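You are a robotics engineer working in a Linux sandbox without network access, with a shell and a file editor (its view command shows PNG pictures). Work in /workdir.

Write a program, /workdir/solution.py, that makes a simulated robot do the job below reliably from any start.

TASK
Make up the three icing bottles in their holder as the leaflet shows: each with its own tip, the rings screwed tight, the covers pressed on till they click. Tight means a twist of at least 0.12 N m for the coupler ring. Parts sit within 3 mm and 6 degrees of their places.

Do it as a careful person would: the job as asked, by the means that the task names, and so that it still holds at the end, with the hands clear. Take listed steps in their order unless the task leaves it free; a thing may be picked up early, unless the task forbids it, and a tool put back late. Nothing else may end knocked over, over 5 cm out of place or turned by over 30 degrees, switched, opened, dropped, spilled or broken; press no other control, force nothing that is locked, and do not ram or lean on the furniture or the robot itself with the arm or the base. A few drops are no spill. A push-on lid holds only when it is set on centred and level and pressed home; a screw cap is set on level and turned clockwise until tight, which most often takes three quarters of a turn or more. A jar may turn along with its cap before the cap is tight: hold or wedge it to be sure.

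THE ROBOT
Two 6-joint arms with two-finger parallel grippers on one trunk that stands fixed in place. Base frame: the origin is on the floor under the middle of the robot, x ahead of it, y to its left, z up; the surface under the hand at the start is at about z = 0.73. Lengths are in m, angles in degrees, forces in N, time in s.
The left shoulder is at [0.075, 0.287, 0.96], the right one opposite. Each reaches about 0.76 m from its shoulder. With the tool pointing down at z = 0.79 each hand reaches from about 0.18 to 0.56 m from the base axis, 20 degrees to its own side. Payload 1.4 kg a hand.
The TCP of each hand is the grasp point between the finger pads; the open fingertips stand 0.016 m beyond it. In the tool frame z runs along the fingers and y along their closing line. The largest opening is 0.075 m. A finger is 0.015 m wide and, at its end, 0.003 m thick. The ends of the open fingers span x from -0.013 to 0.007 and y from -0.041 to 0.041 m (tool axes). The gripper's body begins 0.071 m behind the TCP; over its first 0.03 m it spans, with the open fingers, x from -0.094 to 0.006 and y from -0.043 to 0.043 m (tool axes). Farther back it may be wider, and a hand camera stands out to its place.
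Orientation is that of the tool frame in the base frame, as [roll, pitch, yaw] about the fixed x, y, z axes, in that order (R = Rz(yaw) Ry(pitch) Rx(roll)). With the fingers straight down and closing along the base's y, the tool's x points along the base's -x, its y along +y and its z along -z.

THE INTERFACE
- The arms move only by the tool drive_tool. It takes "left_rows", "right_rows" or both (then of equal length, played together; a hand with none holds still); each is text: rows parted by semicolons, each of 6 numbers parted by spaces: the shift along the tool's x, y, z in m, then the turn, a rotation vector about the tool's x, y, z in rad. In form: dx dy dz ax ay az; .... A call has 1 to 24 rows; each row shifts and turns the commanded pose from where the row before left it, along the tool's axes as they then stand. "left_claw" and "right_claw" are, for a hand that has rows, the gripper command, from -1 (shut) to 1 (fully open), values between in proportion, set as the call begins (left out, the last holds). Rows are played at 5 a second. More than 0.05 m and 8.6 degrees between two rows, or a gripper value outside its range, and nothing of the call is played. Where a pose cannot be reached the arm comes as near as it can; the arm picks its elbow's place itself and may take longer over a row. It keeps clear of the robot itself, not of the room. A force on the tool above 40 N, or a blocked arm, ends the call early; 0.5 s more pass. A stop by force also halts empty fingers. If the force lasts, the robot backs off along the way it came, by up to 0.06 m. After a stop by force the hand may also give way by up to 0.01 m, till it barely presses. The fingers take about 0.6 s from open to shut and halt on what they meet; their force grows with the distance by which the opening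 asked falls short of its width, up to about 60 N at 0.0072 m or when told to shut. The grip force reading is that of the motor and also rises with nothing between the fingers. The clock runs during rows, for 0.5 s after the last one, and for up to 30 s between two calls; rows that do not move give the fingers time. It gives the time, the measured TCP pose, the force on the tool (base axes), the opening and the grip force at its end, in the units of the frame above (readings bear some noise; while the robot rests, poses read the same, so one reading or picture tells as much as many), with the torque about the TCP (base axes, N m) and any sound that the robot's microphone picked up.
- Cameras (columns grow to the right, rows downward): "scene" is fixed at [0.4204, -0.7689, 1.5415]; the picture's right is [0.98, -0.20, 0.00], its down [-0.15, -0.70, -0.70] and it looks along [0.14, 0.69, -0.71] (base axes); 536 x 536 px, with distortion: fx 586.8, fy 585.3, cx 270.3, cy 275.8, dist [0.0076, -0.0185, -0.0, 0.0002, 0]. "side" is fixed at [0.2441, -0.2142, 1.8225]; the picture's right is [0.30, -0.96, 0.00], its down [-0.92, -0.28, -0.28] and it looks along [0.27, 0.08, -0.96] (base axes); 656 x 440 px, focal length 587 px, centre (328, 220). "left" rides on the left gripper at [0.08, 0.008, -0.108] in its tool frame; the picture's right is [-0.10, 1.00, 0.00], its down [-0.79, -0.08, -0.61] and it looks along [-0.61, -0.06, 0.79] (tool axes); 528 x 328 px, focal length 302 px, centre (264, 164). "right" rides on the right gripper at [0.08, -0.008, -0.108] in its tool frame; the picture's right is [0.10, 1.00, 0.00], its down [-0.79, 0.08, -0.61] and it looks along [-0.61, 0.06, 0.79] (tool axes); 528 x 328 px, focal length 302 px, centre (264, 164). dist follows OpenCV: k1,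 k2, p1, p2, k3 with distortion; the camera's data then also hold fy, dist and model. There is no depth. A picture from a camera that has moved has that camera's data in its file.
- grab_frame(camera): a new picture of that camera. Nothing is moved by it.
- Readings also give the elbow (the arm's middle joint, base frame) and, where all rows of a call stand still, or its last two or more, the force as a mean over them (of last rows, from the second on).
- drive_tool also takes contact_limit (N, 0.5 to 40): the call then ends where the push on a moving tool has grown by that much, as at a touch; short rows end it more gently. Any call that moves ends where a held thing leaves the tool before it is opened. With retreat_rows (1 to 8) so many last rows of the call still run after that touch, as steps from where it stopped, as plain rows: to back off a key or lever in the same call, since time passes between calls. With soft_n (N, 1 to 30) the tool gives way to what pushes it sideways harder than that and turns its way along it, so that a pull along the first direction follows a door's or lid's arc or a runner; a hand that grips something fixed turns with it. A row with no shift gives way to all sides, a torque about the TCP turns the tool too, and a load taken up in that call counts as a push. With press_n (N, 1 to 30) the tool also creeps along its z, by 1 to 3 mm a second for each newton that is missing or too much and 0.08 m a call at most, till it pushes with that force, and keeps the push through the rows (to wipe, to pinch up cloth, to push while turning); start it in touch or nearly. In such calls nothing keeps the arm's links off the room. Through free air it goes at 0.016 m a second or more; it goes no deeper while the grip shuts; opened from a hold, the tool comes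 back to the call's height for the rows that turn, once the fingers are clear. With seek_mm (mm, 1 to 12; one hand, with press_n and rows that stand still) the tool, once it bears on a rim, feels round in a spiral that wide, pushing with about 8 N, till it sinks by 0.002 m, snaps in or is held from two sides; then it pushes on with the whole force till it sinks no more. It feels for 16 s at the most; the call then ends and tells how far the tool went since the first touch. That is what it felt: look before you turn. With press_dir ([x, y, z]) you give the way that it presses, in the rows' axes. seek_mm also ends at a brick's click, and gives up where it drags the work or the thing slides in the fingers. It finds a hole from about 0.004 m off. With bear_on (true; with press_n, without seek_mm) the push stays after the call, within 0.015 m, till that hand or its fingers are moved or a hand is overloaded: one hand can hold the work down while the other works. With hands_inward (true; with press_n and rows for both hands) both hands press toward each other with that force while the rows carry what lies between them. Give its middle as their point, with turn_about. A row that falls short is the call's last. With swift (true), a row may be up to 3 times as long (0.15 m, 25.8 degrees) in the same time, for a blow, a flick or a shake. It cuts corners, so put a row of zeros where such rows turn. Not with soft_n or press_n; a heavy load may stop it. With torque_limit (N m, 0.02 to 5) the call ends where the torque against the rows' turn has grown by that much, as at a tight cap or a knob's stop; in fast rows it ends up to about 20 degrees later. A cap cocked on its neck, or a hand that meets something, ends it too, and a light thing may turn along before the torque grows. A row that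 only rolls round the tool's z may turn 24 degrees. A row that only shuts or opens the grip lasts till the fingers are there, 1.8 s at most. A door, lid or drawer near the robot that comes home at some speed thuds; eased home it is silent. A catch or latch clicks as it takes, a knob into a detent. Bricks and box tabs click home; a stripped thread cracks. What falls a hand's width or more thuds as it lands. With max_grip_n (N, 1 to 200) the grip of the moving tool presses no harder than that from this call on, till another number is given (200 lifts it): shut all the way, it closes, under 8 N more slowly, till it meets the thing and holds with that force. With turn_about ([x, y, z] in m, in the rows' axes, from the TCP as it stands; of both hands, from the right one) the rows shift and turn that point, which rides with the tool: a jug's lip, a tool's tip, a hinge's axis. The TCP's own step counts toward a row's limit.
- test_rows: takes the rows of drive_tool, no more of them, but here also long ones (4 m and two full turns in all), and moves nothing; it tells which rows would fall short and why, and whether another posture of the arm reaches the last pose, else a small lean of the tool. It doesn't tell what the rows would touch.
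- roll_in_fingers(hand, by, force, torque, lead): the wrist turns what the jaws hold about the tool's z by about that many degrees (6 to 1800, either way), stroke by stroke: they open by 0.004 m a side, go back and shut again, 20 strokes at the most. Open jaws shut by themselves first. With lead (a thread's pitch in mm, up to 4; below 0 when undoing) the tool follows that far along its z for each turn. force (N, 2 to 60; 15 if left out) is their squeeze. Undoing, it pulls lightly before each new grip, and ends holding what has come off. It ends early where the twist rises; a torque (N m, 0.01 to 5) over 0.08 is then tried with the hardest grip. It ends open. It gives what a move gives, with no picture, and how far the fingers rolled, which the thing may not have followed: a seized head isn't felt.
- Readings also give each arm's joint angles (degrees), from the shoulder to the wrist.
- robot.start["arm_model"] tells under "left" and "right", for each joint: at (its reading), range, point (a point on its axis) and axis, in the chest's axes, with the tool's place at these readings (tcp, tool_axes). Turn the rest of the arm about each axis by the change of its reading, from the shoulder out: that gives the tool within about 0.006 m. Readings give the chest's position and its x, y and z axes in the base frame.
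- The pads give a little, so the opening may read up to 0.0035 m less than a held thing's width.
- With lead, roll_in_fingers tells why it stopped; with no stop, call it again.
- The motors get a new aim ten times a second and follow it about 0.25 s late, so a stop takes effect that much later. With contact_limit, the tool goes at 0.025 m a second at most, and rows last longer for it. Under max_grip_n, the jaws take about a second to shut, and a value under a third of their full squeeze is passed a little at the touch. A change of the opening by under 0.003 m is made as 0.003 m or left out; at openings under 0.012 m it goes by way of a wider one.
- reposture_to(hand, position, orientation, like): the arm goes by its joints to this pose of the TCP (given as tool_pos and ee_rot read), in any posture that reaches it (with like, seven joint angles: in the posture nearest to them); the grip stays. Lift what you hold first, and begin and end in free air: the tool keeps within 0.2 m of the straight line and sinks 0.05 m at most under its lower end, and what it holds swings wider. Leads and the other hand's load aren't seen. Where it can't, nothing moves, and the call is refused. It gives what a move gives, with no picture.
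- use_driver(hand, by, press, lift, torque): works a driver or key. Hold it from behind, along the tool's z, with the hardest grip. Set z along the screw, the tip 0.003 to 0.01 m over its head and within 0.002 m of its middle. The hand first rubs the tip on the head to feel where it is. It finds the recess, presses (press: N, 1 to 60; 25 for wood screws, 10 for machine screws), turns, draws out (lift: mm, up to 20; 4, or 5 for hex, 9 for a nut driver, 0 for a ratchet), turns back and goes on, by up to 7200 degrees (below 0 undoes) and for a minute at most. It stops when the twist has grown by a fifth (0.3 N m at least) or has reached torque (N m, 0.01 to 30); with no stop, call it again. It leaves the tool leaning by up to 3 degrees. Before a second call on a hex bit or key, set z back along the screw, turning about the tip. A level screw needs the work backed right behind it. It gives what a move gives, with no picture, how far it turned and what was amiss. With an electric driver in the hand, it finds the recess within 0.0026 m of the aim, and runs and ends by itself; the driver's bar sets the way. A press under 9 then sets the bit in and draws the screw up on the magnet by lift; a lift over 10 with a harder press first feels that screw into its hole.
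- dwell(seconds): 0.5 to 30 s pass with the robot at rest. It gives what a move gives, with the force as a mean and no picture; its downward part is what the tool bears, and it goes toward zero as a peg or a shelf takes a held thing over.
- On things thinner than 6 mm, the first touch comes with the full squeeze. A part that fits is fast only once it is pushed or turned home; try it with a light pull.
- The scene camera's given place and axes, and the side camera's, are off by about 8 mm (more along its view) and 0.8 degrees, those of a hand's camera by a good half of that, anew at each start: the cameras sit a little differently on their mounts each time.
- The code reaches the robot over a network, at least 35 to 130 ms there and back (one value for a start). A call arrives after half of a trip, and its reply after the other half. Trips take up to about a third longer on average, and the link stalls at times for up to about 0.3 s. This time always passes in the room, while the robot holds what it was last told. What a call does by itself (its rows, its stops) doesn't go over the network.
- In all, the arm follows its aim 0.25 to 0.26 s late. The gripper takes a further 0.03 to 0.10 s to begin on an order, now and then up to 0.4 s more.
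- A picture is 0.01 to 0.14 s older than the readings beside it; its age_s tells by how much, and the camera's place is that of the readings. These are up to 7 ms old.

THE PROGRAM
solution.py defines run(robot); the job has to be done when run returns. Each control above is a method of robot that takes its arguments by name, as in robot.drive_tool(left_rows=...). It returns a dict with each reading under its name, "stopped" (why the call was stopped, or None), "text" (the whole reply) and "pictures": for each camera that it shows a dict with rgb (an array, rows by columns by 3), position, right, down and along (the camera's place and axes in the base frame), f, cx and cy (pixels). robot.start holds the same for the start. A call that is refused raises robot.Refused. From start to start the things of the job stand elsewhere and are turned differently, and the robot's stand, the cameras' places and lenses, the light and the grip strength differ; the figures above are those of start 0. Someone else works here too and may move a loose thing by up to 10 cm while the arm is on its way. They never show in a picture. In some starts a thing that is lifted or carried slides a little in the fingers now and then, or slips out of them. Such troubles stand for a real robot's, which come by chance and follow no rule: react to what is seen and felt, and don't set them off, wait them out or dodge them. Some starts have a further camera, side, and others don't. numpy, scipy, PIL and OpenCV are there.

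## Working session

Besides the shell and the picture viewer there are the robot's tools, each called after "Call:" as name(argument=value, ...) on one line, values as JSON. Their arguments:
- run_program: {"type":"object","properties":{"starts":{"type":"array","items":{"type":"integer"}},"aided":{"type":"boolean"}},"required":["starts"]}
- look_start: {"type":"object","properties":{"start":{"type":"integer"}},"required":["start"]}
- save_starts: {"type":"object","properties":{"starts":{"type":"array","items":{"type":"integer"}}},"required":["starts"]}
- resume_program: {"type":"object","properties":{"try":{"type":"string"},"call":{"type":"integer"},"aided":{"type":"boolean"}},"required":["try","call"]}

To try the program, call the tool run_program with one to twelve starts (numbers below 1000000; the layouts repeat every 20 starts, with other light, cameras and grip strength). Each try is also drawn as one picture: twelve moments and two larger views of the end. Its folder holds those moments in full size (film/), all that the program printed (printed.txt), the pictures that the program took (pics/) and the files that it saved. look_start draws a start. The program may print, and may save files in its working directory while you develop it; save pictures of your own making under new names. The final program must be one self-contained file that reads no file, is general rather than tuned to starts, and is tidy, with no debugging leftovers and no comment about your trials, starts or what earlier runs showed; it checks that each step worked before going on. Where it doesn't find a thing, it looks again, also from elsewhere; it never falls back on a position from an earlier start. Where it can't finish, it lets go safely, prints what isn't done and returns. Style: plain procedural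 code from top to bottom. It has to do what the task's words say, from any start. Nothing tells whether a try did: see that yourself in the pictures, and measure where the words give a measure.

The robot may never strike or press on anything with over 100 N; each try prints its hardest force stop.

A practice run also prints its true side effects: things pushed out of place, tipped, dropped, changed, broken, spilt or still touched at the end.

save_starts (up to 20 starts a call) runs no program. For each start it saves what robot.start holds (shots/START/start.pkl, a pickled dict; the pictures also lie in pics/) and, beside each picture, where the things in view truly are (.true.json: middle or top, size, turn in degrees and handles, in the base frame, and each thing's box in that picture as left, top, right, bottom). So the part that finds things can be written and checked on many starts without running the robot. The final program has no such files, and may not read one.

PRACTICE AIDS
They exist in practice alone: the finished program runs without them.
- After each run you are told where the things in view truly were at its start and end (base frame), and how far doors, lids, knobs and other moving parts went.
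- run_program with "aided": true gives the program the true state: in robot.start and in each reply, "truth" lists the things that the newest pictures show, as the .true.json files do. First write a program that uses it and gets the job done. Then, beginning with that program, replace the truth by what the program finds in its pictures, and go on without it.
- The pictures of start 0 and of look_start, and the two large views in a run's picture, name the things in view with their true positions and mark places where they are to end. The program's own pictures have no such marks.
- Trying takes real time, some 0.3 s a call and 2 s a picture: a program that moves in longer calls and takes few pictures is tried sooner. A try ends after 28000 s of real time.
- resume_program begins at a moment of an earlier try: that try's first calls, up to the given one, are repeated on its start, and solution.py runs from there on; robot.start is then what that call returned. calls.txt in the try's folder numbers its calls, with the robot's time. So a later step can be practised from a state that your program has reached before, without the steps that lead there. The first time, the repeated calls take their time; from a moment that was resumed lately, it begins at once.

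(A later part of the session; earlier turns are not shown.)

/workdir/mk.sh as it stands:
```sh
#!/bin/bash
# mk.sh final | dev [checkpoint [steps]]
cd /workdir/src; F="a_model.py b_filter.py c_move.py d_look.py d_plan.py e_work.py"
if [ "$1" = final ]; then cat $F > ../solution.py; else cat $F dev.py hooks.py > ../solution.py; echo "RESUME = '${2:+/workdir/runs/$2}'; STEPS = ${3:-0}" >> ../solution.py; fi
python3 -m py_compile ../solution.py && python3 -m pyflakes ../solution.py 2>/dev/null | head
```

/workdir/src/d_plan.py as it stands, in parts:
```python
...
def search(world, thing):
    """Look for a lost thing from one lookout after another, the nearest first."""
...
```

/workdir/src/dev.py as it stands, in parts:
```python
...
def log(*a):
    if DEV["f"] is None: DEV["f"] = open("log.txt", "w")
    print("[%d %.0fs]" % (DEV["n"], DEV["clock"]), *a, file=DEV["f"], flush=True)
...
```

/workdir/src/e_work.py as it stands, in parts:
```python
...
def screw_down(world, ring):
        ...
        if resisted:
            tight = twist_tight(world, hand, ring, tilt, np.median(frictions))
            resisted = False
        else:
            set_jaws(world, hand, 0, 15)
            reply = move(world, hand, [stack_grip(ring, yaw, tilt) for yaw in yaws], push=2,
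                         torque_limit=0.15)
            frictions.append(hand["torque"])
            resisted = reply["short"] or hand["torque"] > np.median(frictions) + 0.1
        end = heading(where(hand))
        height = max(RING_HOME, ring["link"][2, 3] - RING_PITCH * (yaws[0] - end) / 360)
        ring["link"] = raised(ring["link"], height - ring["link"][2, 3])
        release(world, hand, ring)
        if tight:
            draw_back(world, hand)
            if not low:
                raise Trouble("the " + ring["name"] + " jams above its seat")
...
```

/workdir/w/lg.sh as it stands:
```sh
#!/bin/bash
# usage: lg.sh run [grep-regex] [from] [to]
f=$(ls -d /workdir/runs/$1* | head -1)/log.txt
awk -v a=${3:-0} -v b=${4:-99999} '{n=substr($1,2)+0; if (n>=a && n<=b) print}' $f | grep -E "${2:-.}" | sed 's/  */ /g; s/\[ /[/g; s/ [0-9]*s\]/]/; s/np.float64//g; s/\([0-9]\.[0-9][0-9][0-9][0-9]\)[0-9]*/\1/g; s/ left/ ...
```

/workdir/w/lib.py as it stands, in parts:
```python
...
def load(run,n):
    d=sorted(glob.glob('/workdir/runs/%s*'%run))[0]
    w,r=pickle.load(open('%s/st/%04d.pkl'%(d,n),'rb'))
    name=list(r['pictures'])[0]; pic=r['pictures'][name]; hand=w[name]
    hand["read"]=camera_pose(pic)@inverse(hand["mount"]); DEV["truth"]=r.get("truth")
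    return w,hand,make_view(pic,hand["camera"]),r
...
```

```bash
cd /workdir && cat > w/t22.py <<'E'
import glob,re,numpy as np
rows=[]
for d in sorted(glob.glob('runs/02[345]_*')):
    seq=[];
    for l in open(d+'/log.txt'):
        if 'PART ring' in l or 'PART cover' in l:
            if seq: rows.append((d[5:],seq))
            seq=[]
        m=re.search(r'move \((\d+)\) push 2 Mz (-?[\d.]+).* w ([\d.]+) g (\S+)',l)
        if m: seq.append("%s%s"%(int(round(float(m[2])*100)),'' if m[1]=='1' else '!')+('X' if float(m[3])<20 else ''))
        m=re.search(r'twist_tight \((\d+)\) (\w+)',l)
        if m: seq.append("T%s%s"%(m[1],m[2][0]))
for d,s in rows: print(d,' '.join(s))
E
python3 w/t22.py
```

```text
023_start1 2 3 2 2 4 1 0 3 3 2 7 23 T5T
023_start1 6 6 6 7 4 4 4 2 4 6 5 6 2 21 T7T
023_start1 3 1 4 2 3 6 1 5 6 1 40 T7T
023_start2 4 4 1 4 3 1 4 6 2 2 6 12 18 T6T
023_start2 5 4 2 7 3 4 2 5 5 4 7 3 3 29 T8T
023_start2 6 5 -1 8 7 4 5 7 6 3 24 T7T
023_start4 4 1 5 4 7 1 0 2 2 2 2 10 8 7 2! T6T
023_start4 3 4 2 7 1 3 4 3 3 6 27 T13T
023_start4 2 2 0 5 1 5 3 3 -2 4 16 T9T
023_start5 0 6 0 -2 4 0 -1 3 5 5 4 22 T5T
023_start5 5 5 2 7 4 5 5 3 4 4 0 12 0! T10T
023_start5 2 1 3 1 2 5 6 9 3 4 15 T8T
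023_start6 4 4 5 3 2 0 5 7 2 -1 14 16 T5T
023_start6 3 -1 3 1 4 3 2 2 4 5 5 10 39 T6T
023_start6 1 1 5 -1 2 1 6 6 0 1 13 T12T
023_start7 3 2 5 1 1 2 6 7 8 3 22 T7T
023_start7 2 1 0 3 2 2 3 0 4 4 4 1 4 21 T12T
023_start7 2 0 0 5 4 3 1 4 2 4 23 T15T
023_start8 1 3 -1 2 3 1 4 5 5 2 20 T6T
023_start8 6 1 2 -1 2 2 9 0 5 3 -3 3 3 21 T7T
023_start8 2 3 1 2 4 -3 0 3 2 5 1! T6T
023_start9 5 1 3 6 2 1 3 4 4 2 27 T6T
023_start9 2 4 3 2 3 4 2 5 5 1 0 4 23 T5T
023_start9 2 1 4 0 2 8 4 3 1 7 21 T6T
024_start100 3 1 5 2 3 2 2 4 2 0 23 T5T
024_start100 4 5 4 4 0 1 4 0 2 4 2 -1! T7T
024_start100 0 3 1 1 2 2 3 3 1 2 26 T7T
024_start101 3 2 2 7 4 5 3 6 4 5 18 T5T
024_start101 3 3 4 4 4 1 4 -1 1 4 28 T14T
024_start101 1 5 4 8 4 4 6 1 1 0 16 T7T
024_start102 2 4 3 4 2 3 2 3 4 3 4 14 T18T
024_start102 0 6 1 6 4 5 3 6 4 3 4! T5T
024_start102 4 -2 2 2 4 2 6 5 4 3 4! T7T
024_start103 0 2 -1 5 4 7 1 6 2 0 16 T10T
024_start103 4 3 5 3 4 5 6 0 3 2 4! T12T
024_start103 6 3 2 1 7 6 5 4 4 1 26 T15T
024_start104 3 1 -2 2 4 2 2 2 4 3 2 4 25 T5T
024_start104 0 -2 1 1 4 7 5 6 2 4 -3 27 T5T
024_start104 -1 2 -2 4 1 8 1 0 3 1 22 T7T
024_start105 4 1 -1 -1 6 2 5 1 5 7 4 12 17 T5T
024_start105 2 0 5 3 1 2 0 2 4 -1 5 11 29 T11T
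024_start105 4 1 1 5 3 1 1 -1 3 6 22 T8T
024_start106 0 3 2 4 2 6 3 1 3 2 16 T5T
024_start106 3 3 4 2 3 2 5 5 0 3 3 6 -1! T7T
024_start106 0 6 4 2 6 3 6 2 3 2 20 T6T
024_start107 2 3 3 4 5 6 3 1 4 6 6 16 T5T
024_start107 4 4 1 7 2 5 6 3 1 3 31 T15T
024_start107 1 5 4 1 5 5 2 4 4 3 1 16 T8T
024_start111 2 6 3 -2 3 9 6 5 3 4 -1! T20T
024_start111 3 5 4 6 4 2 2 2 2 -2 3 4 6 20 T7T
024_start111 0 1 1 0 5 3 4 -2 1 4 22 T7T
024_start112 4 5 -1 0 3 3 5 6 7 0 5 28 T5T
024_start112 3 3 6 2 3 5 7 3 5 6 1 2 4 13 19 T10T
024_start112 5 5 4 4 7 5 7 3 4 5 12 -1! T9T
024_start117 0 3 1 3 -1 3 3 1 6 0 2 4! T6T
024_start117 5 1 2 5 1 4 1 1 6 4 0 3 6 7! T6T
024_start117 1 2 5 1 5 0 5 2 3 3 3! T10T
024_start118 -3 0 5 4 5 7 2 4 10 5 5 4 24 T6T
024_start118 0 2 2 6 4 6 3 2 5 3 1 4 -2 31 T7T
024_start118 2 1 3 0 0 5 4 2 2 0 22 T7T
025_start201 1 -1 3 4 1 3 1 7 2 1 0! T17T
025_start201 2 7 3 3 0 1 1 5 2 1 1 2 4 2! T11T
025_start201 -1 2 5 7 4 6 2 4 4 -1 20 T8T
025_start202 2 5 1 2 2 3 2 6 7 6 -1 33 T6T
025_start202 3 4 0 7 1 0 5 0 4 8 6 0 5 19 T9T
025_start202 2 1 5 5 6 4 6 2 1 5 -1! T12T
025_start203 5 1 3 0 5 5 3 6 4 3 0! T11T
025_start203 2 1 7 2 -3 5 3 -4 1 5 22 T14T
025_start203 0 -2 8 5 3 5 6 8 1 5 7 14 -1!X T11T
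025_start204 1 2 3 3 4 2 5 3 0 5 2 2 31 T6T
025_start204 0 1 4 7 6 3 0 4 1 1 4 12 3! T11T
025_start204 6 4 4 2 2 2 7 2 4 1 1! T16T
025_start206 0 -2 0 3 6 3 0 5 3 1 19 T6T
025_start206 3 4 2 3 2 2 4 3 7 1 5 10 26 T13T
025_start206 1 4 3 1 1 4 4 5 3 4 15 T19T
025_start207 2 3 4 6 6 -2 2 1 7 3 1 9 21 T6T
025_start207 4 6 5 5 3 3 2 5 5 4 3 5 4 30 T8T
025_start207 3 2 9 2 3 2 0 3 4 2 10 25 T10T
025_start208 3 1 4 4 2 3 3 3 4 3 12 1!X T9T
025_start208 4 5 5 1 0 1 1 3 4 5 4 1 4 28 T8T
025_start208 -1 1 5 1 4 1 3 3 2 1 18 T8T
025_start209 1 4 3 1 4 6 0 3 4 3 13 -2!X T10T
025_start209 3 2 5 2 1 2 7 1 2 8 2 2 5 26 T8T
025_start209 3 0 3 2 4 3 5 4 5 4 9 9 24 T9T
025_start211 4 5 8 3 2 5 2 4 4 8 2 33 T8T
025_start211 8 4 3 5 0 3 6 1 -1 2 3 8 3 32 T9T
025_start211 0 1 0 4 0 4 3 4 6 4 29 T15T
```

```bash
cd /workdir && W=220 w/lg.sh 025_start212 "PART|FAULT|TROUBLE|REPLY|set_jaws|plan_carry" 0 420; echo; W=260 w/lg.sh 025_start207 "" 1015 1035
```

```text
[26] PART yellow bottle cp 26
[26] plan_carry (0) yellow bottle ('left', (40.0), (13.0), (-0.0))
[34] set_jaws (1) L at [475.5 335.5 804.3] yaw 13.6 lean 139.7 lag [-1.5 -2. -2.1] [0. 0.4 0.1] F [-0.1, -0.7, 0.8] w 42.4 g 25.8
[69] PART green bottle cp 69
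[71] plan_carry (0) green bottle ('left', (25.0), (-9.0), (-0.0))
[80] set_jaws (1) L at [542.1 233.3 801.5] yaw -9.0 lean 154.9 lag [-0.5 -0.4 -1.1] [-0.1 0.3 -0. ] F [-2.6, 0.3, -0.2] w 42.4 g 31.1
[121] PART pink bottle cp 121
[123] plan_carry (0) pink bottle ('left', (20.0), (6.0), (-0.0))
[134] set_jaws (1) L at [581.6 333.6 801.4] yaw 6.0 lean 160.1 lag [-0.3 -2.8 0.3] [-0. 0.2 -0. ] F [0.6, 0.8, 1.3] w 42.4 g 31.8
[169] PART black tip cp 169
[171] plan_carry (0) black tip ('right', np.int64(25), np.int64(10), np.int64(20))
[181] set_jaws (1) R at [516.5 -151.8 760.2] yaw 9.9 lean 154.8 lag [-0.5 -0.8 -2.1] [0. 0.3 0. ] F [1.5, 1.1, -0.1] w 23.2 g 8.7
[184] REPLY drive_tool stopped in row 8 (right hand): the held thing L the tool; the commanded pose is now the measured one ['heard: thud', 'stopped in row 8 (right hand): the held thing left the tool; the commanded pose
[184] TROUBLE the black tip slipped out
[227] TROUBLE the black tip is not to be found
[269] TROUBLE the black tip is not to be found
[311] TROUBLE the black tip is not to be found
[353] TROUBLE the black tip is not to be found
[395] TROUBLE the black tip is not to be found

[1017] look reach_around L [-0.4 0.6 -0.5] [-0. -0. 0.] ho:71 bo:79 r1:71 r2:70 r3:64 c2:93 c3:92 yb:74 bt:83 gb:79 st:64 gt:64 0.7s
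[1017] c2 est [533.8 35.3 885.5] lean 0.2 true-est [-0.8 -0.3 0.5] yaw -150.0 tilt 0
[1019] look line_up L [-0.5 0.4 -0.2] [0. -0. -0.] ho:74 bo:81 r1:71 r2:79 r3:71 c2:95 c3:92 yb:74 bt:87 gb:77 st:62 pb:77 gt:59 0.6s
[1019] c2 est [533.8 35.3 885.5] lean 0.1 true-est [-0.8 -0.3 0.5] yaw -150.0 tilt 0
[1023] settle (4) L at [529.9 35.8 895.7] yaw -30.1 lean 154.9 miss [-0.6 0.7 0.3] [0. 0.1 0.1] lag [-1.4 -0.5 5. ] [-0.6 -0.9 0.3] F [-0.5, 0.7, -0.9] w 34.0 g 0.0
[1024] set_jaws (1) L at [529.6 36. 897.3] yaw -30.0 lean 155.0 lag [-1.1 -0.7 3.4] [-0.6 -1. 0.2] F [-0.5, 0.2, -0.8] w 19.5 g 9.7
[1025] REPLY drive_tool None ['heard: snap']
[1025] play (1) press 12 clicks 2 L at [531.5 36.9 895.8] yaw -30.2 lean 156.1 lag [-6.3 1.9 -9.3] [0.3 0.8 0.2] F [-3.2, 1.4, 0.6] w 19.1 g 19.0
[1028] PART cover 1 cp 1028
[1029] REPLY drive_tool None ["left hand out of reach, approached as far as the arm can: row 1 (row 1: the arm can't take that pose from this posture; short by 0.008 m and 1.0 degrees)"]
[1030] TROUBLE no free way for the L hand
[1032] REPLY drive_tool None ["left hand out of reach, approached as far as the arm can: row 4 (row 4: the arm can't take that pose from this posture; short by 0.012 m and 0.0 degrees)"]
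[1033] free_hands (3) done
[1034] plan_carry (0) cover 1 ('right', np.int64(45), np.int64(0), np.int64(40))
```

```bash
cd /workdir && ls runs/025_start207 | head -30; sed -n '1024,1036p' runs/025_start207/calls.txt | cut -c1-420; python3 - <<'E'
import pickle,numpy as np
w,n,_=pickle.load(open('runs/025_start207/cp_1028.pkl','rb'))
h=w['left']; print(h['angles'],h['limits'].T, h['read'][:3,3], h['aim'][:3,3])
E
cat w/lib.py | head -40
```

```text
calls.txt
cp_0026.pkl
cp_0101.pkl
cp_0172.pkl
cp_0218.pkl
cp_0260.pkl
cp_0296.pkl
cp_0373.pkl
cp_0539.pkl
cp_0725.pkl
cp_0898.pkl
cp_0959.pkl
cp_1028.pkl
film
film.png
log.txt
ov
pics
printed.txt
solution.py
st
1024 1733.3 s drive_tool
1025 1738.7 s drive_tool
1026 1740.3 s drive_tool
1027 1741.2 s drive_tool
1028 1743.2 s drive_tool
1029 1744.4 s drive_tool
1030 1745.5 s dwell
1031 1746.4 s drive_tool
1032 1747.8 s drive_tool
1033 1748.9 s dwell
1034 1753.2 s drive_tool
1035 1755.5 s drive_tool
1036 1758.6 s drive_tool
[28.2 58.6 29.6 73.8 89.1 -2.9] [[-142.  -82.    8.  -82.    8. -112.]
 [ 167.  112.  169.   82.  172.  112.]] [0.5185 0.0536 0.9229] [0.51722033 0.05355473 0.92869512]
import sys,glob,pickle,copy
src="".join(open('/workdir/src/'+f).read() for f in ("a_model.py","b_filter.py","c_move.py","d_look.py","d_plan.py","e_work.py","dev.py"))
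exec(src)
def load(run,n):
    d=sorted(glob.glob('/workdir/runs/%s*'%run))[0]
    w,r=pickle.load(open('%s/st/%04d.pkl'%(d,n),'rb'))
    name=list(r['pictures'])[0]; pic=r['pictures'][name]; hand=w[name]
    hand["read"]=camera_pose(pic)@inverse(hand["mount"]); DEV["truth"]=r.get("truth")
    return w,hand,make_view(pic,hand["camera"]),r
def free(w,hand,mm_=6,deg=2):
    s=hand["slots"][-6:]; w["doubt"][s,s]+=spread(mm_,deg)
class Fake:
    def __init__(s): s.reply=None
    def grab_frame(s,camera): return s.reply
def step(world,f):
    """put the recorded readings and picture of file f into world; gives the hand"""
    w,r=pickle.load(open(f,'rb')); rep={}
    for n in HANDS:
        h=w[n]; rep[n+"_tool_pos"]=h["read"][:3,3]; rep[n+"_ee_rot"]=Rotation.from_matrix(h["read"][:3,:3]).as_euler("xyz",degrees=True)
        rep[n+"_joint angles"]=np.insert(h["angles"],2,0); rep[n+"_width"]=h["width"]; rep[n+"_ft_force"]=h["force"]; rep[n+"_moment"]=np.zeros(3)
    rep["text"]=""; world.setdefault("clicks",0)
    take_readings(world,rep); world["robot"]=Fake(); world["robot"].reply=r; DEV["truth"]=r.get("truth")
    return world[list(r["pictures"])[0]]
def json_truth():
    T = [("marble bottle holder", .532, .035, -90), ("bottle board", .522, .035, -90), ("pink icing bottle", .582, .335, -84), ("green icing bottle", .542, .235, -99), ("yellow icing bottle", .472, .335, -76),
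         ("gold piping tip", .597, -.15, -90), ("black piping tip", .522, -.15, -90), ("silver piping tip", .447, -.15, -90)] + [(n, x, y, -90) for n, y in (("coupler ring", -.22), ("tip cover", -.285)) for x in (.447, .522, .597)]
    return [dict(name=n, centre=[x, y, 0], yaw=a, foot_top_z=[.73 if "board" in n else .738]) for n, x, y, a in T]

def add_things(world):
    names = ["board", "holder"] + [f"{kind} {number}" for kind in ("ring", "cover") for number in "123"]
    for colour, (finish, _) in LEAFLET.items(): names += [colour + " bottle", finish + " tip"]
    for name in names:
        kind = next(word for word in name.split() if word in BALLS)
        world[name] = add_frame(world, np.zeros(6), kind=kind, name=name, known=False, parent=None, link=pose((0.5, 0, TABLE)))
    return names
def short(n): return "".join(x[0] for x in n.split()) if " " in n else n[:2]
```

```bash
cd /workdir && sed -i 's/hand\["torque"\] > np.median(frictions) + 0.1$/hand["torque"] > np.median(frictions) + 0.07/' src/e_work.py && grep -n "median(frictions)" src/e_work.py && ./mk.sh final && cp -r src old/src_026 && wc -l solution.py
```

```text
302:            tight = twist_tight(world, hand, ring, tilt, np.median(frictions))
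309:            resisted = reply["short"] or hand["torque"] > np.median(frictions) + 0.07
1456 solution.py
```

Call:
run_program(starts=[310,311,312,313,314,315,316,317,318,319,320,321])

```text
start 310: the program ran to its end; ended at 1685 s after 970 calls; force stops 0; side effects: none; picture: runs/026_start310/film.png
truly, at the start (base frame, m): marble bottle holder middle [0.532, 0.035, 0.761], turned -90.0 degrees; pink icing bottle middle [0.582, 0.335, 0.793], turned -84.0 degrees; gold piping tip middle [0.597, -0.15, 0.759], turned -90.0 degrees; green icing bottle middle [0.542, 0.235, 0.793], turned -99.0 degrees; silver piping tip middle [0.447, -0.15, 0.759], turned -90.0 degrees; yellow icing bottle middle [0.472, 0.335, 0.793], turned -76.0 degrees; black piping tip middle [0.522, -0.15, 0.759], turned -90.0 degrees; coupler ring middle [0.447, -0.22, 0.746], turned 180.0 degrees; tip cover middle [0.447, -0.285, 0.748], turned 180.0 degrees; coupler ring middle [0.522, -0.22, 0.746], turned 180.0 degrees; tip cover middle [0.522, -0.285, 0.748], turned 180.0 degrees; coupler ring middle [0.597, -0.22, 0.746], turned 180.0 degrees; tip cover middle [0.597, -0.285, 0.748], turned 180.0 degrees; bottle board middle [0.522, 0.035, 0.734], turned -90.0 degrees
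truly, at the end (base frame, m): marble bottle holder middle [0.533, 0.035, 0.761], turned -90.0 degrees; pink icing bottle middle [0.534, 0.116, 0.802], turned -91.0 degrees; gold piping tip middle [0.534, 0.117, 0.868], turned -85.0 degrees; green icing bottle middle [0.534, 0.034, 0.802], turned -91.0 degrees; silver piping tip middle [0.534, 0.033, 0.868], turned -82.0 degrees; yellow icing bottle middle [0.533, -0.047, 0.802], turned -90.0 degrees; black piping tip middle [0.533, -0.047, 0.868], turned -101.0 degrees; coupler ring middle [0.534, 0.116, 0.844], turned -151.0 degrees; tip cover middle [0.534, 0.117, 0.885], turned -139.0 degrees; coupler ring middle [0.534, 0.034, 0.844], turned -170.0 degrees; tip cover middle [0.534, 0.033, 0.885], turned -147.0 degrees; coupler ring middle [0.533, -0.047, 0.844], turned -165.0 degrees; tip cover middle [0.533, -0.047, 0.885], turned -161.0 degrees; bottle board middle [0.522, 0.035, 0.734], turned -90.0 degrees

start 311: the program ran to its end; ended at 1663 s after 980 calls; force stops 0; side effects: none; picture: runs/026_start311/film.png
truly, at the start (base frame, m): marble bottle holder middle [0.532, 0.035, 0.761], turned -90.0 degrees; pink icing bottle middle [0.582, 0.335, 0.793], turned -84.0 degrees; gold piping tip middle [0.597, -0.15, 0.759], turned -90.0 degrees; green icing bottle middle [0.542, 0.235, 0.793], turned -99.0 degrees; silver piping tip middle [0.447, -0.15, 0.759], turned -90.0 degrees; yellow icing bottle middle [0.472, 0.335, 0.793], turned -76.0 degrees; black piping tip middle [0.522, -0.15, 0.759], turned -90.0 degrees; coupler ring middle [0.447, -0.22, 0.746], turned 180.0 degrees; tip cover middle [0.447, -0.285, 0.748], turned 180.0 degrees; coupler ring middle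 [0.522, -0.22, 0.746], turned 180.0 degrees; tip cover middle [0.522, -0.285, 0.748], turned 180.0 degrees; coupler ring middle [0.597, -0.22, 0.746], turned 180.0 degrees; tip cover middle [0.597, -0.285, 0.748], turned 180.0 degrees; bottle board middle [0.522, 0.035, 0.734], turned -90.0 degrees
truly, at the end (base frame, m): marble bottle holder middle [0.533, 0.035, 0.761], turned -90.0 degrees; pink icing bottle middle [0.532, 0.117, 0.802], turned -91.0 degrees; gold piping tip middle [0.533, 0.117, 0.868], turned -107.0 degrees; green icing bottle middle [0.533, 0.035, 0.802], turned -91.0 degrees; silver piping tip middle [0.533, 0.036, 0.868], turned -90.0 degrees; yellow icing bottle middle [0.532, -0.047, 0.802], turned -91.0 degrees; black piping tip middle [0.532, -0.047, 0.868], turned -92.0 degrees; coupler ring middle [0.532, 0.117, 0.844], turned -151.0 degrees; tip cover middle [0.533, 0.117, 0.885], turned -140.0 degrees; coupler ring middle [0.533, 0.035, 0.844], turned -170.0 degrees; tip cover middle [0.533, 0.036, 0.885], turned -150.0 degrees; coupler ring middle [0.532, -0.047, 0.844], turned -170.0 degrees; tip cover middle [0.532, -0.047, 0.885], turned -157.0 degrees; bottle board middle [0.522, 0.035, 0.734], turned -90.0 degrees

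start 312: the program ran to its end; ended at 1642 s after 976 calls; force stops 0; side effects: none; picture: runs/026_start312/film.png
truly, at the start (base frame, m): marble bottle holder middle [0.532, 0.035, 0.761], turned -90.0 degrees; pink icing bottle middle [0.582, 0.335, 0.793], turned -84.0 degrees; gold piping tip middle [0.597, -0.15, 0.759], turned -90.0 degrees; green icing bottle middle [0.542, 0.235, 0.793], turned -99.0 degrees; silver piping tip middle [0.447, -0.15, 0.759], turned -90.0 degrees; yellow icing bottle middle [0.472, 0.335, 0.793], turned -76.0 degrees; black piping tip middle [0.522, -0.15, 0.759], turned -90.0 degrees; coupler ring middle [0.447, -0.22, 0.746], turned 180.0 degrees; tip cover middle [0.447, -0.285, 0.748], turned 180.0 degrees; coupler ring middle [0.522, -0.22, 0.746], turned 180.0 degrees; tip cover middle [0.522, -0.285, 0.748], turned 180.0 degrees; coupler ring middle [0.597, -0.22, 0.746], turned 180.0 degrees; tip cover middle [0.597, -0.285, 0.748], turned 180.0 degrees; bottle board middle [0.522, 0.035, 0.734], turned -90.0 degrees
truly, at the end (base frame, m): marble bottle holder middle [0.533, 0.035, 0.761], turned -90.0 degrees; pink icing bottle middle [0.532, 0.117, 0.802], turned -91.0 degrees; gold piping tip middle [0.532, 0.117, 0.868], turned -80.0 degrees; green icing bottle middle [0.533, 0.034, 0.802], turned -92.0 degrees; silver piping tip middle [0.533, 0.034, 0.868], turned -83.0 degrees; yellow icing bottle middle [0.533, -0.047, 0.802], turned -91.0 degrees; black piping tip middle [0.533, -0.047, 0.868], turned -84.0 degrees; coupler ring middle [0.532, 0.117, 0.844], turned -151.0 degrees; tip cover middle [0.532, 0.117, 0.885], turned -139.0 degrees; coupler ring middle [0.533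, 0.034, 0.844], turned -171.0 degrees; tip cover middle [0.533, 0.034, 0.885], turned -150.0 degrees; coupler ring middle [0.533, -0.047, 0.844], turned -169.0 degrees; tip cover middle [0.533, -0.047, 0.885], turned -156.0 degrees; bottle board middle [0.522, 0.035, 0.734], turned -90.0 degrees

start 313: the program ran to its end; ended at 1760 s after 986 calls; force stops 0; side effects: none; picture: runs/026_start313/film.png
truly, at the start (base frame, m): marble bottle holder middle [0.532, 0.035, 0.761], turned -90.0 degrees; pink icing bottle middle [0.582, 0.335, 0.793], turned -84.0 degrees; gold piping tip middle [0.597, -0.15, 0.759], turned -90.0 degrees; green icing bottle middle [0.542, 0.235, 0.793], turned -99.0 degrees; silver piping tip middle [0.447, -0.15, 0.759], turned -90.0 degrees; yellow icing bottle middle [0.472, 0.335, 0.793], turned -76.0 degrees; black piping tip middle [0.522, -0.15, 0.759], turned -90.0 degrees; coupler ring middle [0.447, -0.22, 0.746], turned 180.0 degrees; tip cover middle [0.447, -0.285, 0.748], turned 180.0 degrees; coupler ring middle [0.522, -0.22, 0.746], turned 180.0 degrees; tip cover middle [0.522, -0.285, 0.748], turned 180.0 degrees; coupler ring middle [0.597, -0.22, 0.746], turned 180.0 degrees; tip cover middle [0.597, -0.285, 0.748], turned 180.0 degrees; bottle board middle [0.522, 0.035, 0.734], turned -90.0 degrees
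truly, at the end (base frame, m): marble bottle holder middle [0.532, 0.035, 0.761], turned -90.0 degrees; pink icing bottle middle [0.533, 0.117, 0.802], turned -91.0 degrees; gold piping tip middle [0.533, 0.117, 0.868], turned -72.0 degrees; green icing bottle middle [0.533, 0.034, 0.802], turned -92.0 degrees; silver piping tip middle [0.533, 0.035, 0.868], turned -64.0 degrees; yellow icing bottle middle [0.533, -0.047, 0.802], turned -92.0 degrees; black piping tip middle [0.533, -0.047, 0.868], turned -92.0 degrees; coupler ring middle [0.533, 0.117, 0.844], turned -150.0 degrees; tip cover middle [0.533, 0.117, 0.885], turned -139.0 degrees; coupler ring middle [0.533, 0.034, 0.844], turned -152.0 degrees; tip cover middle [0.533, 0.035, 0.885], turned -152.0 degrees; coupler ring middle [0.533, -0.047, 0.844], turned -169.0 degrees; tip cover middle [0.533, -0.047, 0.885], turned -156.0 degrees; bottle board middle [0.522, 0.035, 0.734], turned -90.0 degrees

start 314: the program ran to its end; ended at 1649 s after 976 calls; force stops 0; side effects: none; picture: runs/026_start314/film.png
truly, at the start (base frame, m): marble bottle holder middle [0.532, 0.035, 0.761], turned -90.0 degrees; pink icing bottle middle [0.582, 0.335, 0.793], turned -84.0 degrees; gold piping tip middle [0.597, -0.15, 0.759], turned -90.0 degrees; green icing bottle middle [0.542, 0.235, 0.793], turned -99.0 degrees; silver piping tip middle [0.447, -0.15, 0.759], turned -90.0 degrees; yellow icing bottle middle [0.472, 0.335, 0.793], turned -76.0 degrees; black piping tip middle [0.522, -0.15, 0.759], turned -90.0 degrees; coupler ring middle [0.447, -0.22, 0.746], turned 180.0 degrees; tip cover middle [0.447, -0.285, 0.748], turned 180.0 degrees; coupler ring middle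 [0.522, -0.22, 0.746], turned 180.0 degrees; tip cover middle [0.522, -0.285, 0.748], turned 180.0 degrees; coupler ring middle [0.597, -0.22, 0.746], turned 180.0 degrees; tip cover middle [0.597, -0.285, 0.748], turned 180.0 degrees; bottle board middle [0.522, 0.035, 0.734], turned -90.0 degrees
truly, at the end (base frame, m): marble bottle holder middle [0.532, 0.034, 0.761], turned -90.0 degrees; pink icing bottle middle [0.534, 0.116, 0.802], turned -91.0 degrees; gold piping tip middle [0.534, 0.116, 0.868], turned -73.0 degrees; green icing bottle middle [0.533, 0.034, 0.802], turned -92.0 degrees; silver piping tip middle [0.533, 0.034, 0.868], turned -104.0 degrees; yellow icing bottle middle [0.533, -0.047, 0.802], turned -92.0 degrees; black piping tip middle [0.533, -0.048, 0.868], turned -92.0 degrees; coupler ring middle [0.534, 0.116, 0.844], turned -153.0 degrees; tip cover middle [0.534, 0.116, 0.885], turned -141.0 degrees; coupler ring middle [0.533, 0.034, 0.844], turned -173.0 degrees; tip cover middle [0.533, 0.034, 0.885], turned -150.0 degrees; coupler ring middle [0.533, -0.047, 0.844], turned -165.0 degrees; tip cover middle [0.533, -0.048, 0.885], turned -156.0 degrees; bottle board middle [0.522, 0.035, 0.734], turned -90.0 degrees

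start 315: the program ran to its end; ended at 1612 s after 930 calls; force stops 0; side effects: none; picture: runs/026_start315/film.png
truly, at the start (base frame, m): marble bottle holder middle [0.532, 0.035, 0.761], turned -90.0 degrees; pink icing bottle middle [0.582, 0.335, 0.793], turned -84.0 degrees; gold piping tip middle [0.597, -0.15, 0.759], turned -90.0 degrees; green icing bottle middle [0.542, 0.235, 0.793], turned -99.0 degrees; silver piping tip middle [0.447, -0.15, 0.759], turned -90.0 degrees; yellow icing bottle middle [0.472, 0.335, 0.793], turned -76.0 degrees; black piping tip middle [0.522, -0.15, 0.759], turned -90.0 degrees; coupler ring middle [0.447, -0.22, 0.746], turned 180.0 degrees; tip cover middle [0.447, -0.285, 0.748], turned 180.0 degrees; coupler ring middle [0.522, -0.22, 0.746], turned 180.0 degrees; tip cover middle [0.522, -0.285, 0.748], turned 180.0 degrees; coupler ring middle [0.597, -0.22, 0.746], turned 180.0 degrees; tip cover middle [0.597, -0.285, 0.748], turned 180.0 degrees; bottle board middle [0.522, 0.035, 0.734], turned -90.0 degrees
truly, at the end (base frame, m): marble bottle holder middle [0.532, 0.035, 0.761], turned -90.0 degrees; pink icing bottle middle [0.534, 0.116, 0.802], turned -90.0 degrees; gold piping tip middle [0.533, 0.117, 0.868], turned -84.0 degrees; green icing bottle middle [0.532, 0.034, 0.802], turned -91.0 degrees; silver piping tip middle [0.532, 0.033, 0.868], turned -69.0 degrees; yellow icing bottle middle [0.532, -0.047, 0.802], turned -89.0 degrees; black piping tip middle [0.532, -0.047, 0.868], turned -59.0 degrees; coupler ring middle [0.534, 0.116, 0.844], turned -143.0 degrees; tip cover middle [0.532, 0.033, 0.885], turned -149.0 degrees; coupler ring middle [0.532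, 0.034, 0.844], turned -170.0 degrees; tip cover middle [0.533, 0.117, 0.885], turned -139.0 degrees; coupler ring middle [0.532, -0.047, 0.844], turned -149.0 degrees; tip cover middle [0.532, -0.047, 0.885], turned -156.0 degrees

start 316: the program ran to its end; ended at 1566 s after 948 calls; force stops 0; side effects: none; picture: runs/026_start316/film.png
truly, at the start (base frame, m): marble bottle holder middle [0.532, 0.035, 0.761], turned -90.0 degrees; pink icing bottle middle [0.582, 0.335, 0.793], turned -84.0 degrees; gold piping tip middle [0.597, -0.15, 0.759], turned -90.0 degrees; green icing bottle middle [0.542, 0.235, 0.793], turned -99.0 degrees; silver piping tip middle [0.447, -0.15, 0.759], turned -90.0 degrees; yellow icing bottle middle [0.472, 0.335, 0.793], turned -76.0 degrees; black piping tip middle [0.522, -0.15, 0.759], turned -90.0 degrees; coupler ring middle [0.447, -0.22, 0.746], turned 180.0 degrees; tip cover middle [0.447, -0.285, 0.748], turned 180.0 degrees; coupler ring middle [0.522, -0.22, 0.746], turned 180.0 degrees; tip cover middle [0.522, -0.285, 0.748], turned 180.0 degrees; coupler ring middle [0.597, -0.22, 0.746], turned 180.0 degrees; tip cover middle [0.597, -0.285, 0.748], turned 180.0 degrees; bottle board middle [0.522, 0.035, 0.734], turned -90.0 degrees
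truly, at the end (base frame, m): marble bottle holder middle [0.532, 0.035, 0.761], turned -90.0 degrees; pink icing bottle middle [0.531, 0.118, 0.802], turned -90.0 degrees; gold piping tip middle [0.531, 0.118, 0.868], turned -99.0 degrees; green icing bottle middle [0.532, 0.035, 0.802], turned -92.0 degrees; silver piping tip middle [0.532, 0.035, 0.868], turned -86.0 degrees; yellow icing bottle middle [0.533, -0.047, 0.802], turned -90.0 degrees; black piping tip middle [0.532, -0.046, 0.868], turned -100.0 degrees; coupler ring middle [0.531, 0.118, 0.844], turned -149.0 degrees; tip cover middle [0.531, 0.118, 0.885], turned -138.0 degrees; coupler ring middle [0.532, 0.035, 0.844], turned -170.0 degrees; tip cover middle [0.532, 0.035, 0.885], turned -148.0 degrees; coupler ring middle [0.533, -0.047, 0.844], turned -149.0 degrees; tip cover middle [0.532, -0.046, 0.885], turned -158.0 degrees; bottle board middle [0.522, 0.035, 0.734], turned -90.0 degrees

start 317: the program ran to its end; ended at 1646 s after 954 calls; force stops 0; side effects: none; picture: runs/026_start317/film.png
truly, at the start (base frame, m): marble bottle holder middle [0.532, 0.035, 0.761], turned -90.0 degrees; pink icing bottle middle [0.582, 0.335, 0.793], turned -84.0 degrees; gold piping tip middle [0.597, -0.15, 0.759], turned -90.0 degrees; green icing bottle middle [0.542, 0.235, 0.793], turned -99.0 degrees; silver piping tip middle [0.447, -0.15, 0.759], turned -90.0 degrees; yellow icing bottle middle [0.472, 0.335, 0.793], turned -76.0 degrees; black piping tip middle [0.522, -0.15, 0.759], turned -90.0 degrees; coupler ring middle [0.447, -0.22, 0.746], turned 180.0 degrees; tip cover middle [0.447, -0.285, 0.748], turned 180.0 degrees; coupler ring middle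 [0.522, -0.22, 0.746], turned 180.0 degrees; tip cover middle [0.522, -0.285, 0.748], turned 180.0 degrees; coupler ring middle [0.597, -0.22, 0.746], turned 180.0 degrees; tip cover middle [0.597, -0.285, 0.748], turned 180.0 degrees; bottle board middle [0.522, 0.035, 0.734], turned -90.0 degrees
truly, at the end (base frame, m): marble bottle holder middle [0.532, 0.035, 0.761], turned -90.0 degrees; pink icing bottle middle [0.534, 0.118, 0.802], turned -90.0 degrees; gold piping tip middle [0.533, 0.118, 0.868], turned -76.0 degrees; green icing bottle middle [0.532, 0.036, 0.802], turned -90.0 degrees; silver piping tip middle [0.532, 0.036, 0.868], turned -75.0 degrees; yellow icing bottle middle [0.533, -0.048, 0.802], turned -90.0 degrees; black piping tip middle [0.533, -0.048, 0.868], turned -95.0 degrees; coupler ring middle [0.534, 0.118, 0.844], turned -148.0 degrees; tip cover middle [0.533, 0.118, 0.885], turned -137.0 degrees; coupler ring middle [0.532, 0.036, 0.844], turned -170.0 degrees; tip cover middle [0.532, 0.036, 0.885], turned -140.0 degrees; coupler ring middle [0.533, -0.048, 0.844], turned -168.0 degrees; tip cover middle [0.533, -0.048, 0.885], turned -149.0 degrees; bottle board middle [0.522, 0.035, 0.734], turned -90.0 degrees

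start 318: the program ran to its end; ended at 1666 s after 952 calls; force stops 0; side effects: none; picture: runs/026_start318/film.png
truly, at the start (base frame, m): marble bottle holder middle [0.532, 0.035, 0.761], turned -90.0 degrees; pink icing bottle middle [0.582, 0.335, 0.793], turned -84.0 degrees; gold piping tip middle [0.597, -0.15, 0.759], turned -90.0 degrees; green icing bottle middle [0.542, 0.235, 0.793], turned -99.0 degrees; silver piping tip middle [0.447, -0.15, 0.759], turned -90.0 degrees; yellow icing bottle middle [0.472, 0.335, 0.793], turned -76.0 degrees; black piping tip middle [0.522, -0.15, 0.759], turned -90.0 degrees; coupler ring middle [0.447, -0.22, 0.746], turned 180.0 degrees; tip cover middle [0.447, -0.285, 0.748], turned 180.0 degrees; coupler ring middle [0.522, -0.22, 0.746], turned 180.0 degrees; tip cover middle [0.522, -0.285, 0.748], turned 180.0 degrees; coupler ring middle [0.597, -0.22, 0.746], turned 180.0 degrees; tip cover middle [0.597, -0.285, 0.748], turned 180.0 degrees
truly, at the end (base frame, m): marble bottle holder middle [0.533, 0.035, 0.761], turned -90.0 degrees; pink icing bottle middle [0.534, 0.116, 0.802], turned -91.0 degrees; gold piping tip middle [0.534, 0.116, 0.868], turned -84.0 degrees; green icing bottle middle [0.533, 0.034, 0.802], turned -91.0 degrees; silver piping tip middle [0.533, 0.035, 0.868], turned -83.0 degrees; yellow icing bottle middle [0.531, -0.048, 0.802], turned -90.0 degrees; black piping tip middle [0.531, -0.049, 0.868], turned -75.0 degrees; coupler ring middle [0.534, 0.116, 0.844], turned -150.0 degrees; tip cover middle [0.534, 0.116, 0.885], turned -140.0 degrees; coupler ring middle [0.533, 0.034, 0.844], turned -170.0 degrees; tip cover middle [0.533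, 0.035, 0.885], turned -150.0 degrees; coupler ring middle [0.531, -0.048, 0.844], turned -159.0 degrees; tip cover middle [0.531, -0.049, 0.885], turned -132.0 degrees; bottle board middle [0.522, 0.035, 0.734], turned -90.0 degrees

start 319: the program ran to its end; ended at 1632 s after 929 calls; force stops 0; side effects: none; picture: runs/026_start319/film.png
truly, at the start (base frame, m): marble bottle holder middle [0.532, 0.035, 0.761], turned -90.0 degrees; pink icing bottle middle [0.582, 0.335, 0.793], turned -84.0 degrees; gold piping tip middle [0.597, -0.15, 0.759], turned -90.0 degrees; green icing bottle middle [0.542, 0.235, 0.793], turned -99.0 degrees; silver piping tip middle [0.447, -0.15, 0.759], turned -90.0 degrees; yellow icing bottle middle [0.472, 0.335, 0.793], turned -76.0 degrees; black piping tip middle [0.522, -0.15, 0.759], turned -90.0 degrees; coupler ring middle [0.447, -0.22, 0.746], turned 180.0 degrees; tip cover middle [0.447, -0.285, 0.748], turned 180.0 degrees; coupler ring middle [0.522, -0.22, 0.746], turned 180.0 degrees; tip cover middle [0.522, -0.285, 0.748], turned 180.0 degrees; coupler ring middle [0.597, -0.22, 0.746], turned 180.0 degrees; tip cover middle [0.597, -0.285, 0.748], turned 180.0 degrees; bottle board middle [0.522, 0.035, 0.734], turned -90.0 degrees
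truly, at the end (base frame, m): marble bottle holder middle [0.533, 0.035, 0.761], turned -90.0 degrees; pink icing bottle middle [0.534, 0.117, 0.802], turned -91.0 degrees; gold piping tip middle [0.534, 0.118, 0.868], turned -85.0 degrees; green icing bottle middle [0.533, 0.034, 0.802], turned -90.0 degrees; silver piping tip middle [0.534, 0.034, 0.868], turned -106.0 degrees; yellow icing bottle middle [0.533, -0.047, 0.802], turned -91.0 degrees; black piping tip middle [0.533, -0.047, 0.868], turned -89.0 degrees; coupler ring middle [0.534, 0.117, 0.844], turned -151.0 degrees; tip cover middle [0.534, 0.118, 0.885], turned -144.0 degrees; coupler ring middle [0.533, 0.034, 0.844], turned -158.0 degrees; tip cover middle [0.534, 0.034, 0.885], turned -148.0 degrees; coupler ring middle [0.533, -0.047, 0.844], turned -170.0 degrees; tip cover middle [0.533, -0.047, 0.885], turned -158.0 degrees; bottle board middle [0.522, 0.035, 0.734], turned -90.0 degrees

start 320: the program ran to its end; ended at 1707 s after 972 calls; force stops 0; side effects: none; picture: runs/026_start320/film.png
truly, at the start (base frame, m): marble bottle holder middle [0.532, 0.035, 0.761], turned -90.0 degrees; pink icing bottle middle [0.582, 0.335, 0.793], turned -84.0 degrees; gold piping tip middle [0.597, -0.15, 0.759], turned -90.0 degrees; green icing bottle middle [0.542, 0.235, 0.793], turned -99.0 degrees; silver piping tip middle [0.447, -0.15, 0.759], turned -90.0 degrees; yellow icing bottle middle [0.472, 0.335, 0.793], turned -76.0 degrees; black piping tip middle [0.522, -0.15, 0.759], turned -90.0 degrees; coupler ring middle [0.447, -0.22, 0.746], turned 180.0 degrees; tip cover middle [0.447, -0.285, 0.748], turned 180.0 degrees; coupler ring middle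 [0.522, -0.22, 0.746], turned 180.0 degrees; tip cover middle [0.522, -0.285, 0.748], turned 180.0 degrees; coupler ring middle [0.597, -0.22, 0.746], turned 180.0 degrees; tip cover middle [0.597, -0.285, 0.748], turned 180.0 degrees; bottle board middle [0.522, 0.035, 0.734], turned -90.0 degrees
truly, at the end (base frame, m): marble bottle holder middle [0.533, 0.035, 0.761], turned -90.0 degrees; pink icing bottle middle [0.532, 0.116, 0.802], turned -90.0 degrees; gold piping tip middle [0.532, 0.115, 0.868], turned -79.0 degrees; green icing bottle middle [0.532, 0.034, 0.802], turned -89.0 degrees; silver piping tip middle [0.532, 0.034, 0.868], turned -78.0 degrees; yellow icing bottle middle [0.532, -0.048, 0.802], turned -92.0 degrees; black piping tip middle [0.533, -0.047, 0.868], turned -87.0 degrees; coupler ring middle [0.532, 0.116, 0.844], turned -149.0 degrees; tip cover middle [0.532, 0.115, 0.885], turned -135.0 degrees; coupler ring middle [0.532, 0.034, 0.844], turned -167.0 degrees; tip cover middle [0.532, 0.034, 0.885], turned -147.0 degrees; coupler ring middle [0.532, -0.048, 0.844], turned -170.0 degrees; tip cover middle [0.533, -0.047, 0.885], turned -158.0 degrees; bottle board middle [0.522, 0.035, 0.734], turned -90.0 degrees

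start 321: the program ran to its end; ended at 1657 s after 916 calls; force stops 0; side effects: none; picture: runs/026_start321/film.png
truly, at the start (base frame, m): marble bottle holder middle [0.532, 0.035, 0.761], turned -90.0 degrees; pink icing bottle middle [0.582, 0.335, 0.793], turned -84.0 degrees; gold piping tip middle [0.597, -0.15, 0.759], turned -90.0 degrees; green icing bottle middle [0.542, 0.235, 0.793], turned -99.0 degrees; silver piping tip middle [0.447, -0.15, 0.759], turned -90.0 degrees; yellow icing bottle middle [0.472, 0.335, 0.793], turned -76.0 degrees; black piping tip middle [0.522, -0.15, 0.759], turned -90.0 degrees; coupler ring middle [0.447, -0.22, 0.746], turned 180.0 degrees; tip cover middle [0.447, -0.285, 0.748], turned 180.0 degrees; coupler ring middle [0.522, -0.22, 0.746], turned 180.0 degrees; tip cover middle [0.522, -0.285, 0.748], turned 180.0 degrees; coupler ring middle [0.597, -0.22, 0.746], turned 180.0 degrees; tip cover middle [0.597, -0.285, 0.748], turned 180.0 degrees; bottle board middle [0.522, 0.035, 0.734], turned -90.0 degrees
truly, at the end (base frame, m): marble bottle holder middle [0.532, 0.035, 0.761], turned -90.0 degrees; pink icing bottle middle [0.533, 0.116, 0.802], turned -90.0 degrees; gold piping tip middle [0.52, 0.119, 0.871], turned -77.0 degrees; green icing bottle middle [0.532, 0.034, 0.802], turned -91.0 degrees; silver piping tip middle [0.531, 0.034, 0.868], turned -78.0 degrees; yellow icing bottle middle [0.533, -0.047, 0.802], turned -91.0 degrees; black piping tip middle [0.533, -0.047, 0.868], turned -61.0 degrees; coupler ring middle [0.527, 0.118, 0.857], turned -147.0 degrees; tip cover middle [0.447, -0.285, 0.748], turned 180.0 degrees; coupler ring middle [0.532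, 0.034, 0.844], turned -169.0 degrees; tip cover middle [0.522, -0.285, 0.748], turned 180.0 degrees; coupler ring middle [0.533, -0.047, 0.844], turned -156.0 degrees; tip cover middle [0.597, -0.285, 0.748], turned 180.0 degrees
Stopped: the ring 2 is not to be found
Not done: ring 2 onto the pink bottle, cover 3 onto the yellow bottle, cover 2 onto the green bottle, cover 1 onto the pink bottle
```

View /workdir/runs/026_start321/film.png

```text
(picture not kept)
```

```bash
cd /workdir && ls runs/026_start321 runs/026_start321/pics | head -30; ls runs/026_start321/pics | wc -l; grep -n grab_frame runs/026_start321/calls.txt | awk '{printf "%s ", $1}' | sed 's/:[0-9]*//g' | fold -w 200
```

```text
runs/026_start321:
calls.txt
film
film.png
pics
printed.txt
solution.py

runs/026_start321/pics:
000_left.json
000_left.png
000_right.json
000_right.png
000_scene.json
000_scene.png
000_side.json
000_side.png
003_left.json
003_left.png
006_left.json
006_left.png
011_right.json
011_right.png
013_right.json
013_right.png
017_left.json
017_left.png
020_left.json
020_left.png
022_left.json
466
3 5 9 11 14 16 18 21 23 25 29 31 37 39 42 43 65 66 70 71 76 78 83 85 88 89 112 113 117 118 123 125 130 132 135 136 158 159 163 164 169 171 177 179 182 183 197 198 202 203 208 210 217 219 222 223 241 2
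42 246 247 252 254 260 262 265 266 281 282 286 287 292 294 299 301 304 305 331 332 336 337 342 344 353 360 368 375 382 393 400 407 420 428 436 455 457 463 465 468 469 497 498 502 503 508 510 520 529 5
38 546 556 564 571 578 587 594 600 607 614 621 637 639 645 647 650 651 675 676 680 681 682 683 684 685 690 692 694 696 699 702 704 707 709 711 714 716 719 721 723 725 728 730 732 734 737 740 742 745 7
47 749 752 754 757 759 761 763 766 768 770 772 775 778 780 783 785 787 790 792 795 797 799 801 804 806 808 810 813 816 818 821 823 825 828 830 833 835 837 839 842 844 846 848 851 854 856 859 861 863 8
66 868 871 873 875 877 880 882 884 886 889 892 894 897 899 901 904 906 909 911 913 915 
```

```bash
cd /workdir && cat > w/pc.py <<'E'
import sys,glob,cv2,numpy as np
run,cols,scale=sys.argv[1],int(sys.argv[2]),float(sys.argv[3])
d=sorted(glob.glob('/workdir/runs/%s*'%run))[0]
ims=[]
for n in sys.argv[4:]:
    f=sorted(glob.glob('%s/pics/%03d_*.png'%(d,int(n))))[0]
    im=cv2.resize(cv2.imread(f),None,fx=scale,fy=scale,interpolation=cv2.INTER_CUBIC)
    cv2.putText(im,f.split('/')[-1],(5,18),0,0.6,(0,255,255),1); ims.append(im)
while len(ims)%cols: ims.append(0*ims[0])
cv2.imwrite('/workdir/w/m.png',np.vstack([np.hstack(ims[i:i+cols]) for i in range(0,len(ims),cols)]))
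E
ls runs/026_start321/pics | grep png | awk -F_ '$1>=275 && $1<=310 || $1>=630 && $1<=700' | tr '\n' ' '; sed -n '640,700p' runs/026_start321/calls.txt | tr '\n' ';'
```

```text
277_left.png 278_right.png 282_left.png 283_right.png 289_right.png 291_right.png 297_right.png 299_right.png 303_right.png 304_left.png 633_left.png 642_left.png 649_left.png 655_left.png 663_left.png 670_left.png 677_left.png 694_left.png 696_left.png 640 1073.8 s drive_tool;641 1074.8 s drive_tool;642 1075.6 s drive_tool;643 1078.0 s drive_tool;644 1080.0 s drive_tool;645 1080.1 s grab_frame;646 1085.6 s drive_tool;647 1085.7 s grab_frame;648 1090.7 s drive_tool;649 1092.3 s drive_tool;650 1092.4 s grab_frame;651 1092.7 s grab_frame;652 1093.8 s drive_tool;653 1094.6 s drive_tool;654 1095.6 s drive_tool;655 1096.6 s drive_tool;656 1097.6 s drive_tool;657 1098.6 s drive_tool;658 1099.6 s drive_tool;659 1100.6 s drive_tool;660 1101.6 s drive_tool;661 1102.7 s drive_tool;662 1103.7 s drive_tool;663 1104.7 s drive_tool;664 1105.7 s drive_tool;665 1106.7 s drive_tool;666 1107.7 s drive_tool;667 1108.7 s drive_tool;668 1109.7 s drive_tool;669 1110.7 s drive_tool;670 1111.7 s drive_tool;671 1112.7 s drive_tool;672 1113.7 s drive_tool;673 1114.7 s drive_tool;674 1115.8 s drive_tool;675 1115.9 s grab_frame;676 1116.2 s grab_frame;677 1118.2 s drive_tool;678 1119.2 s drive_tool;679 1121.2 s drive_tool;680 1121.3 s grab_frame;681 1121.7 s grab_frame;682 1122.3 s grab_frame;683 1122.7 s grab_frame;684 1123.2 s grab_frame;685 1123.6 s grab_frame;686 1124.9 s drive_tool;687 1126.9 s drive_tool;688 1131.4 s drive_tool;689 1134.8 s drive_tool;690 1134.9 s grab_frame;691 1138.8 s drive_tool;692 1138.9 s grab_frame;693 1142.1 s drive_tool;694 1142.2 s grab_frame;695 1145.4 s drive_tool;696 1145.5 s grab_frame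;697 1150.0 s drive_tool;698 1154.2 s drive_tool;699 1154.2 s grab_frame;700 1159.0 s drive_tool;
```

```bash
cd /workdir && cat > w/pc.py <<'E'
import sys,glob,cv2,numpy as np,os,re
run,cols,scale=sys.argv[1],int(sys.argv[2]),float(sys.argv[3])
d=sorted(glob.glob('/workdir/runs/%s*'%run))[0]
calls=[int(l.split()[0]) for l in open(d+'/calls.txt') if 'grab_frame' in l]
fs=sorted([f for f in glob.glob(d+'/pics/*.png') if not os.path.basename(f).startswith('000')],key=lambda f:int(os.path.basename(f).split('_')[0]))
print(len(calls),len(fs))
M=dict(zip(calls,fs))
ims=[]
for n in sys.argv[4:]:
    f=M[int(n)]
    im=cv2.resize(cv2.imread(f),None,fx=scale,fy=scale,interpolation=cv2.INTER_CUBIC)
    cv2.putText(im,n+' '+f.split('/')[-1],(5,18),0,0.6,(0,255,255),1); ims.append(im)
while len(ims)%cols: ims.append(0*ims[0])
cv2.imwrite('/workdir/w/m.png',np.vstack([np.hstack(ims[i:i+cols]) for i in range(0,len(ims),cols)]))
E
python3 w/pc.py 026_start321 2 1.3 647 650 651 675 676 681
```

```text
229 229
```

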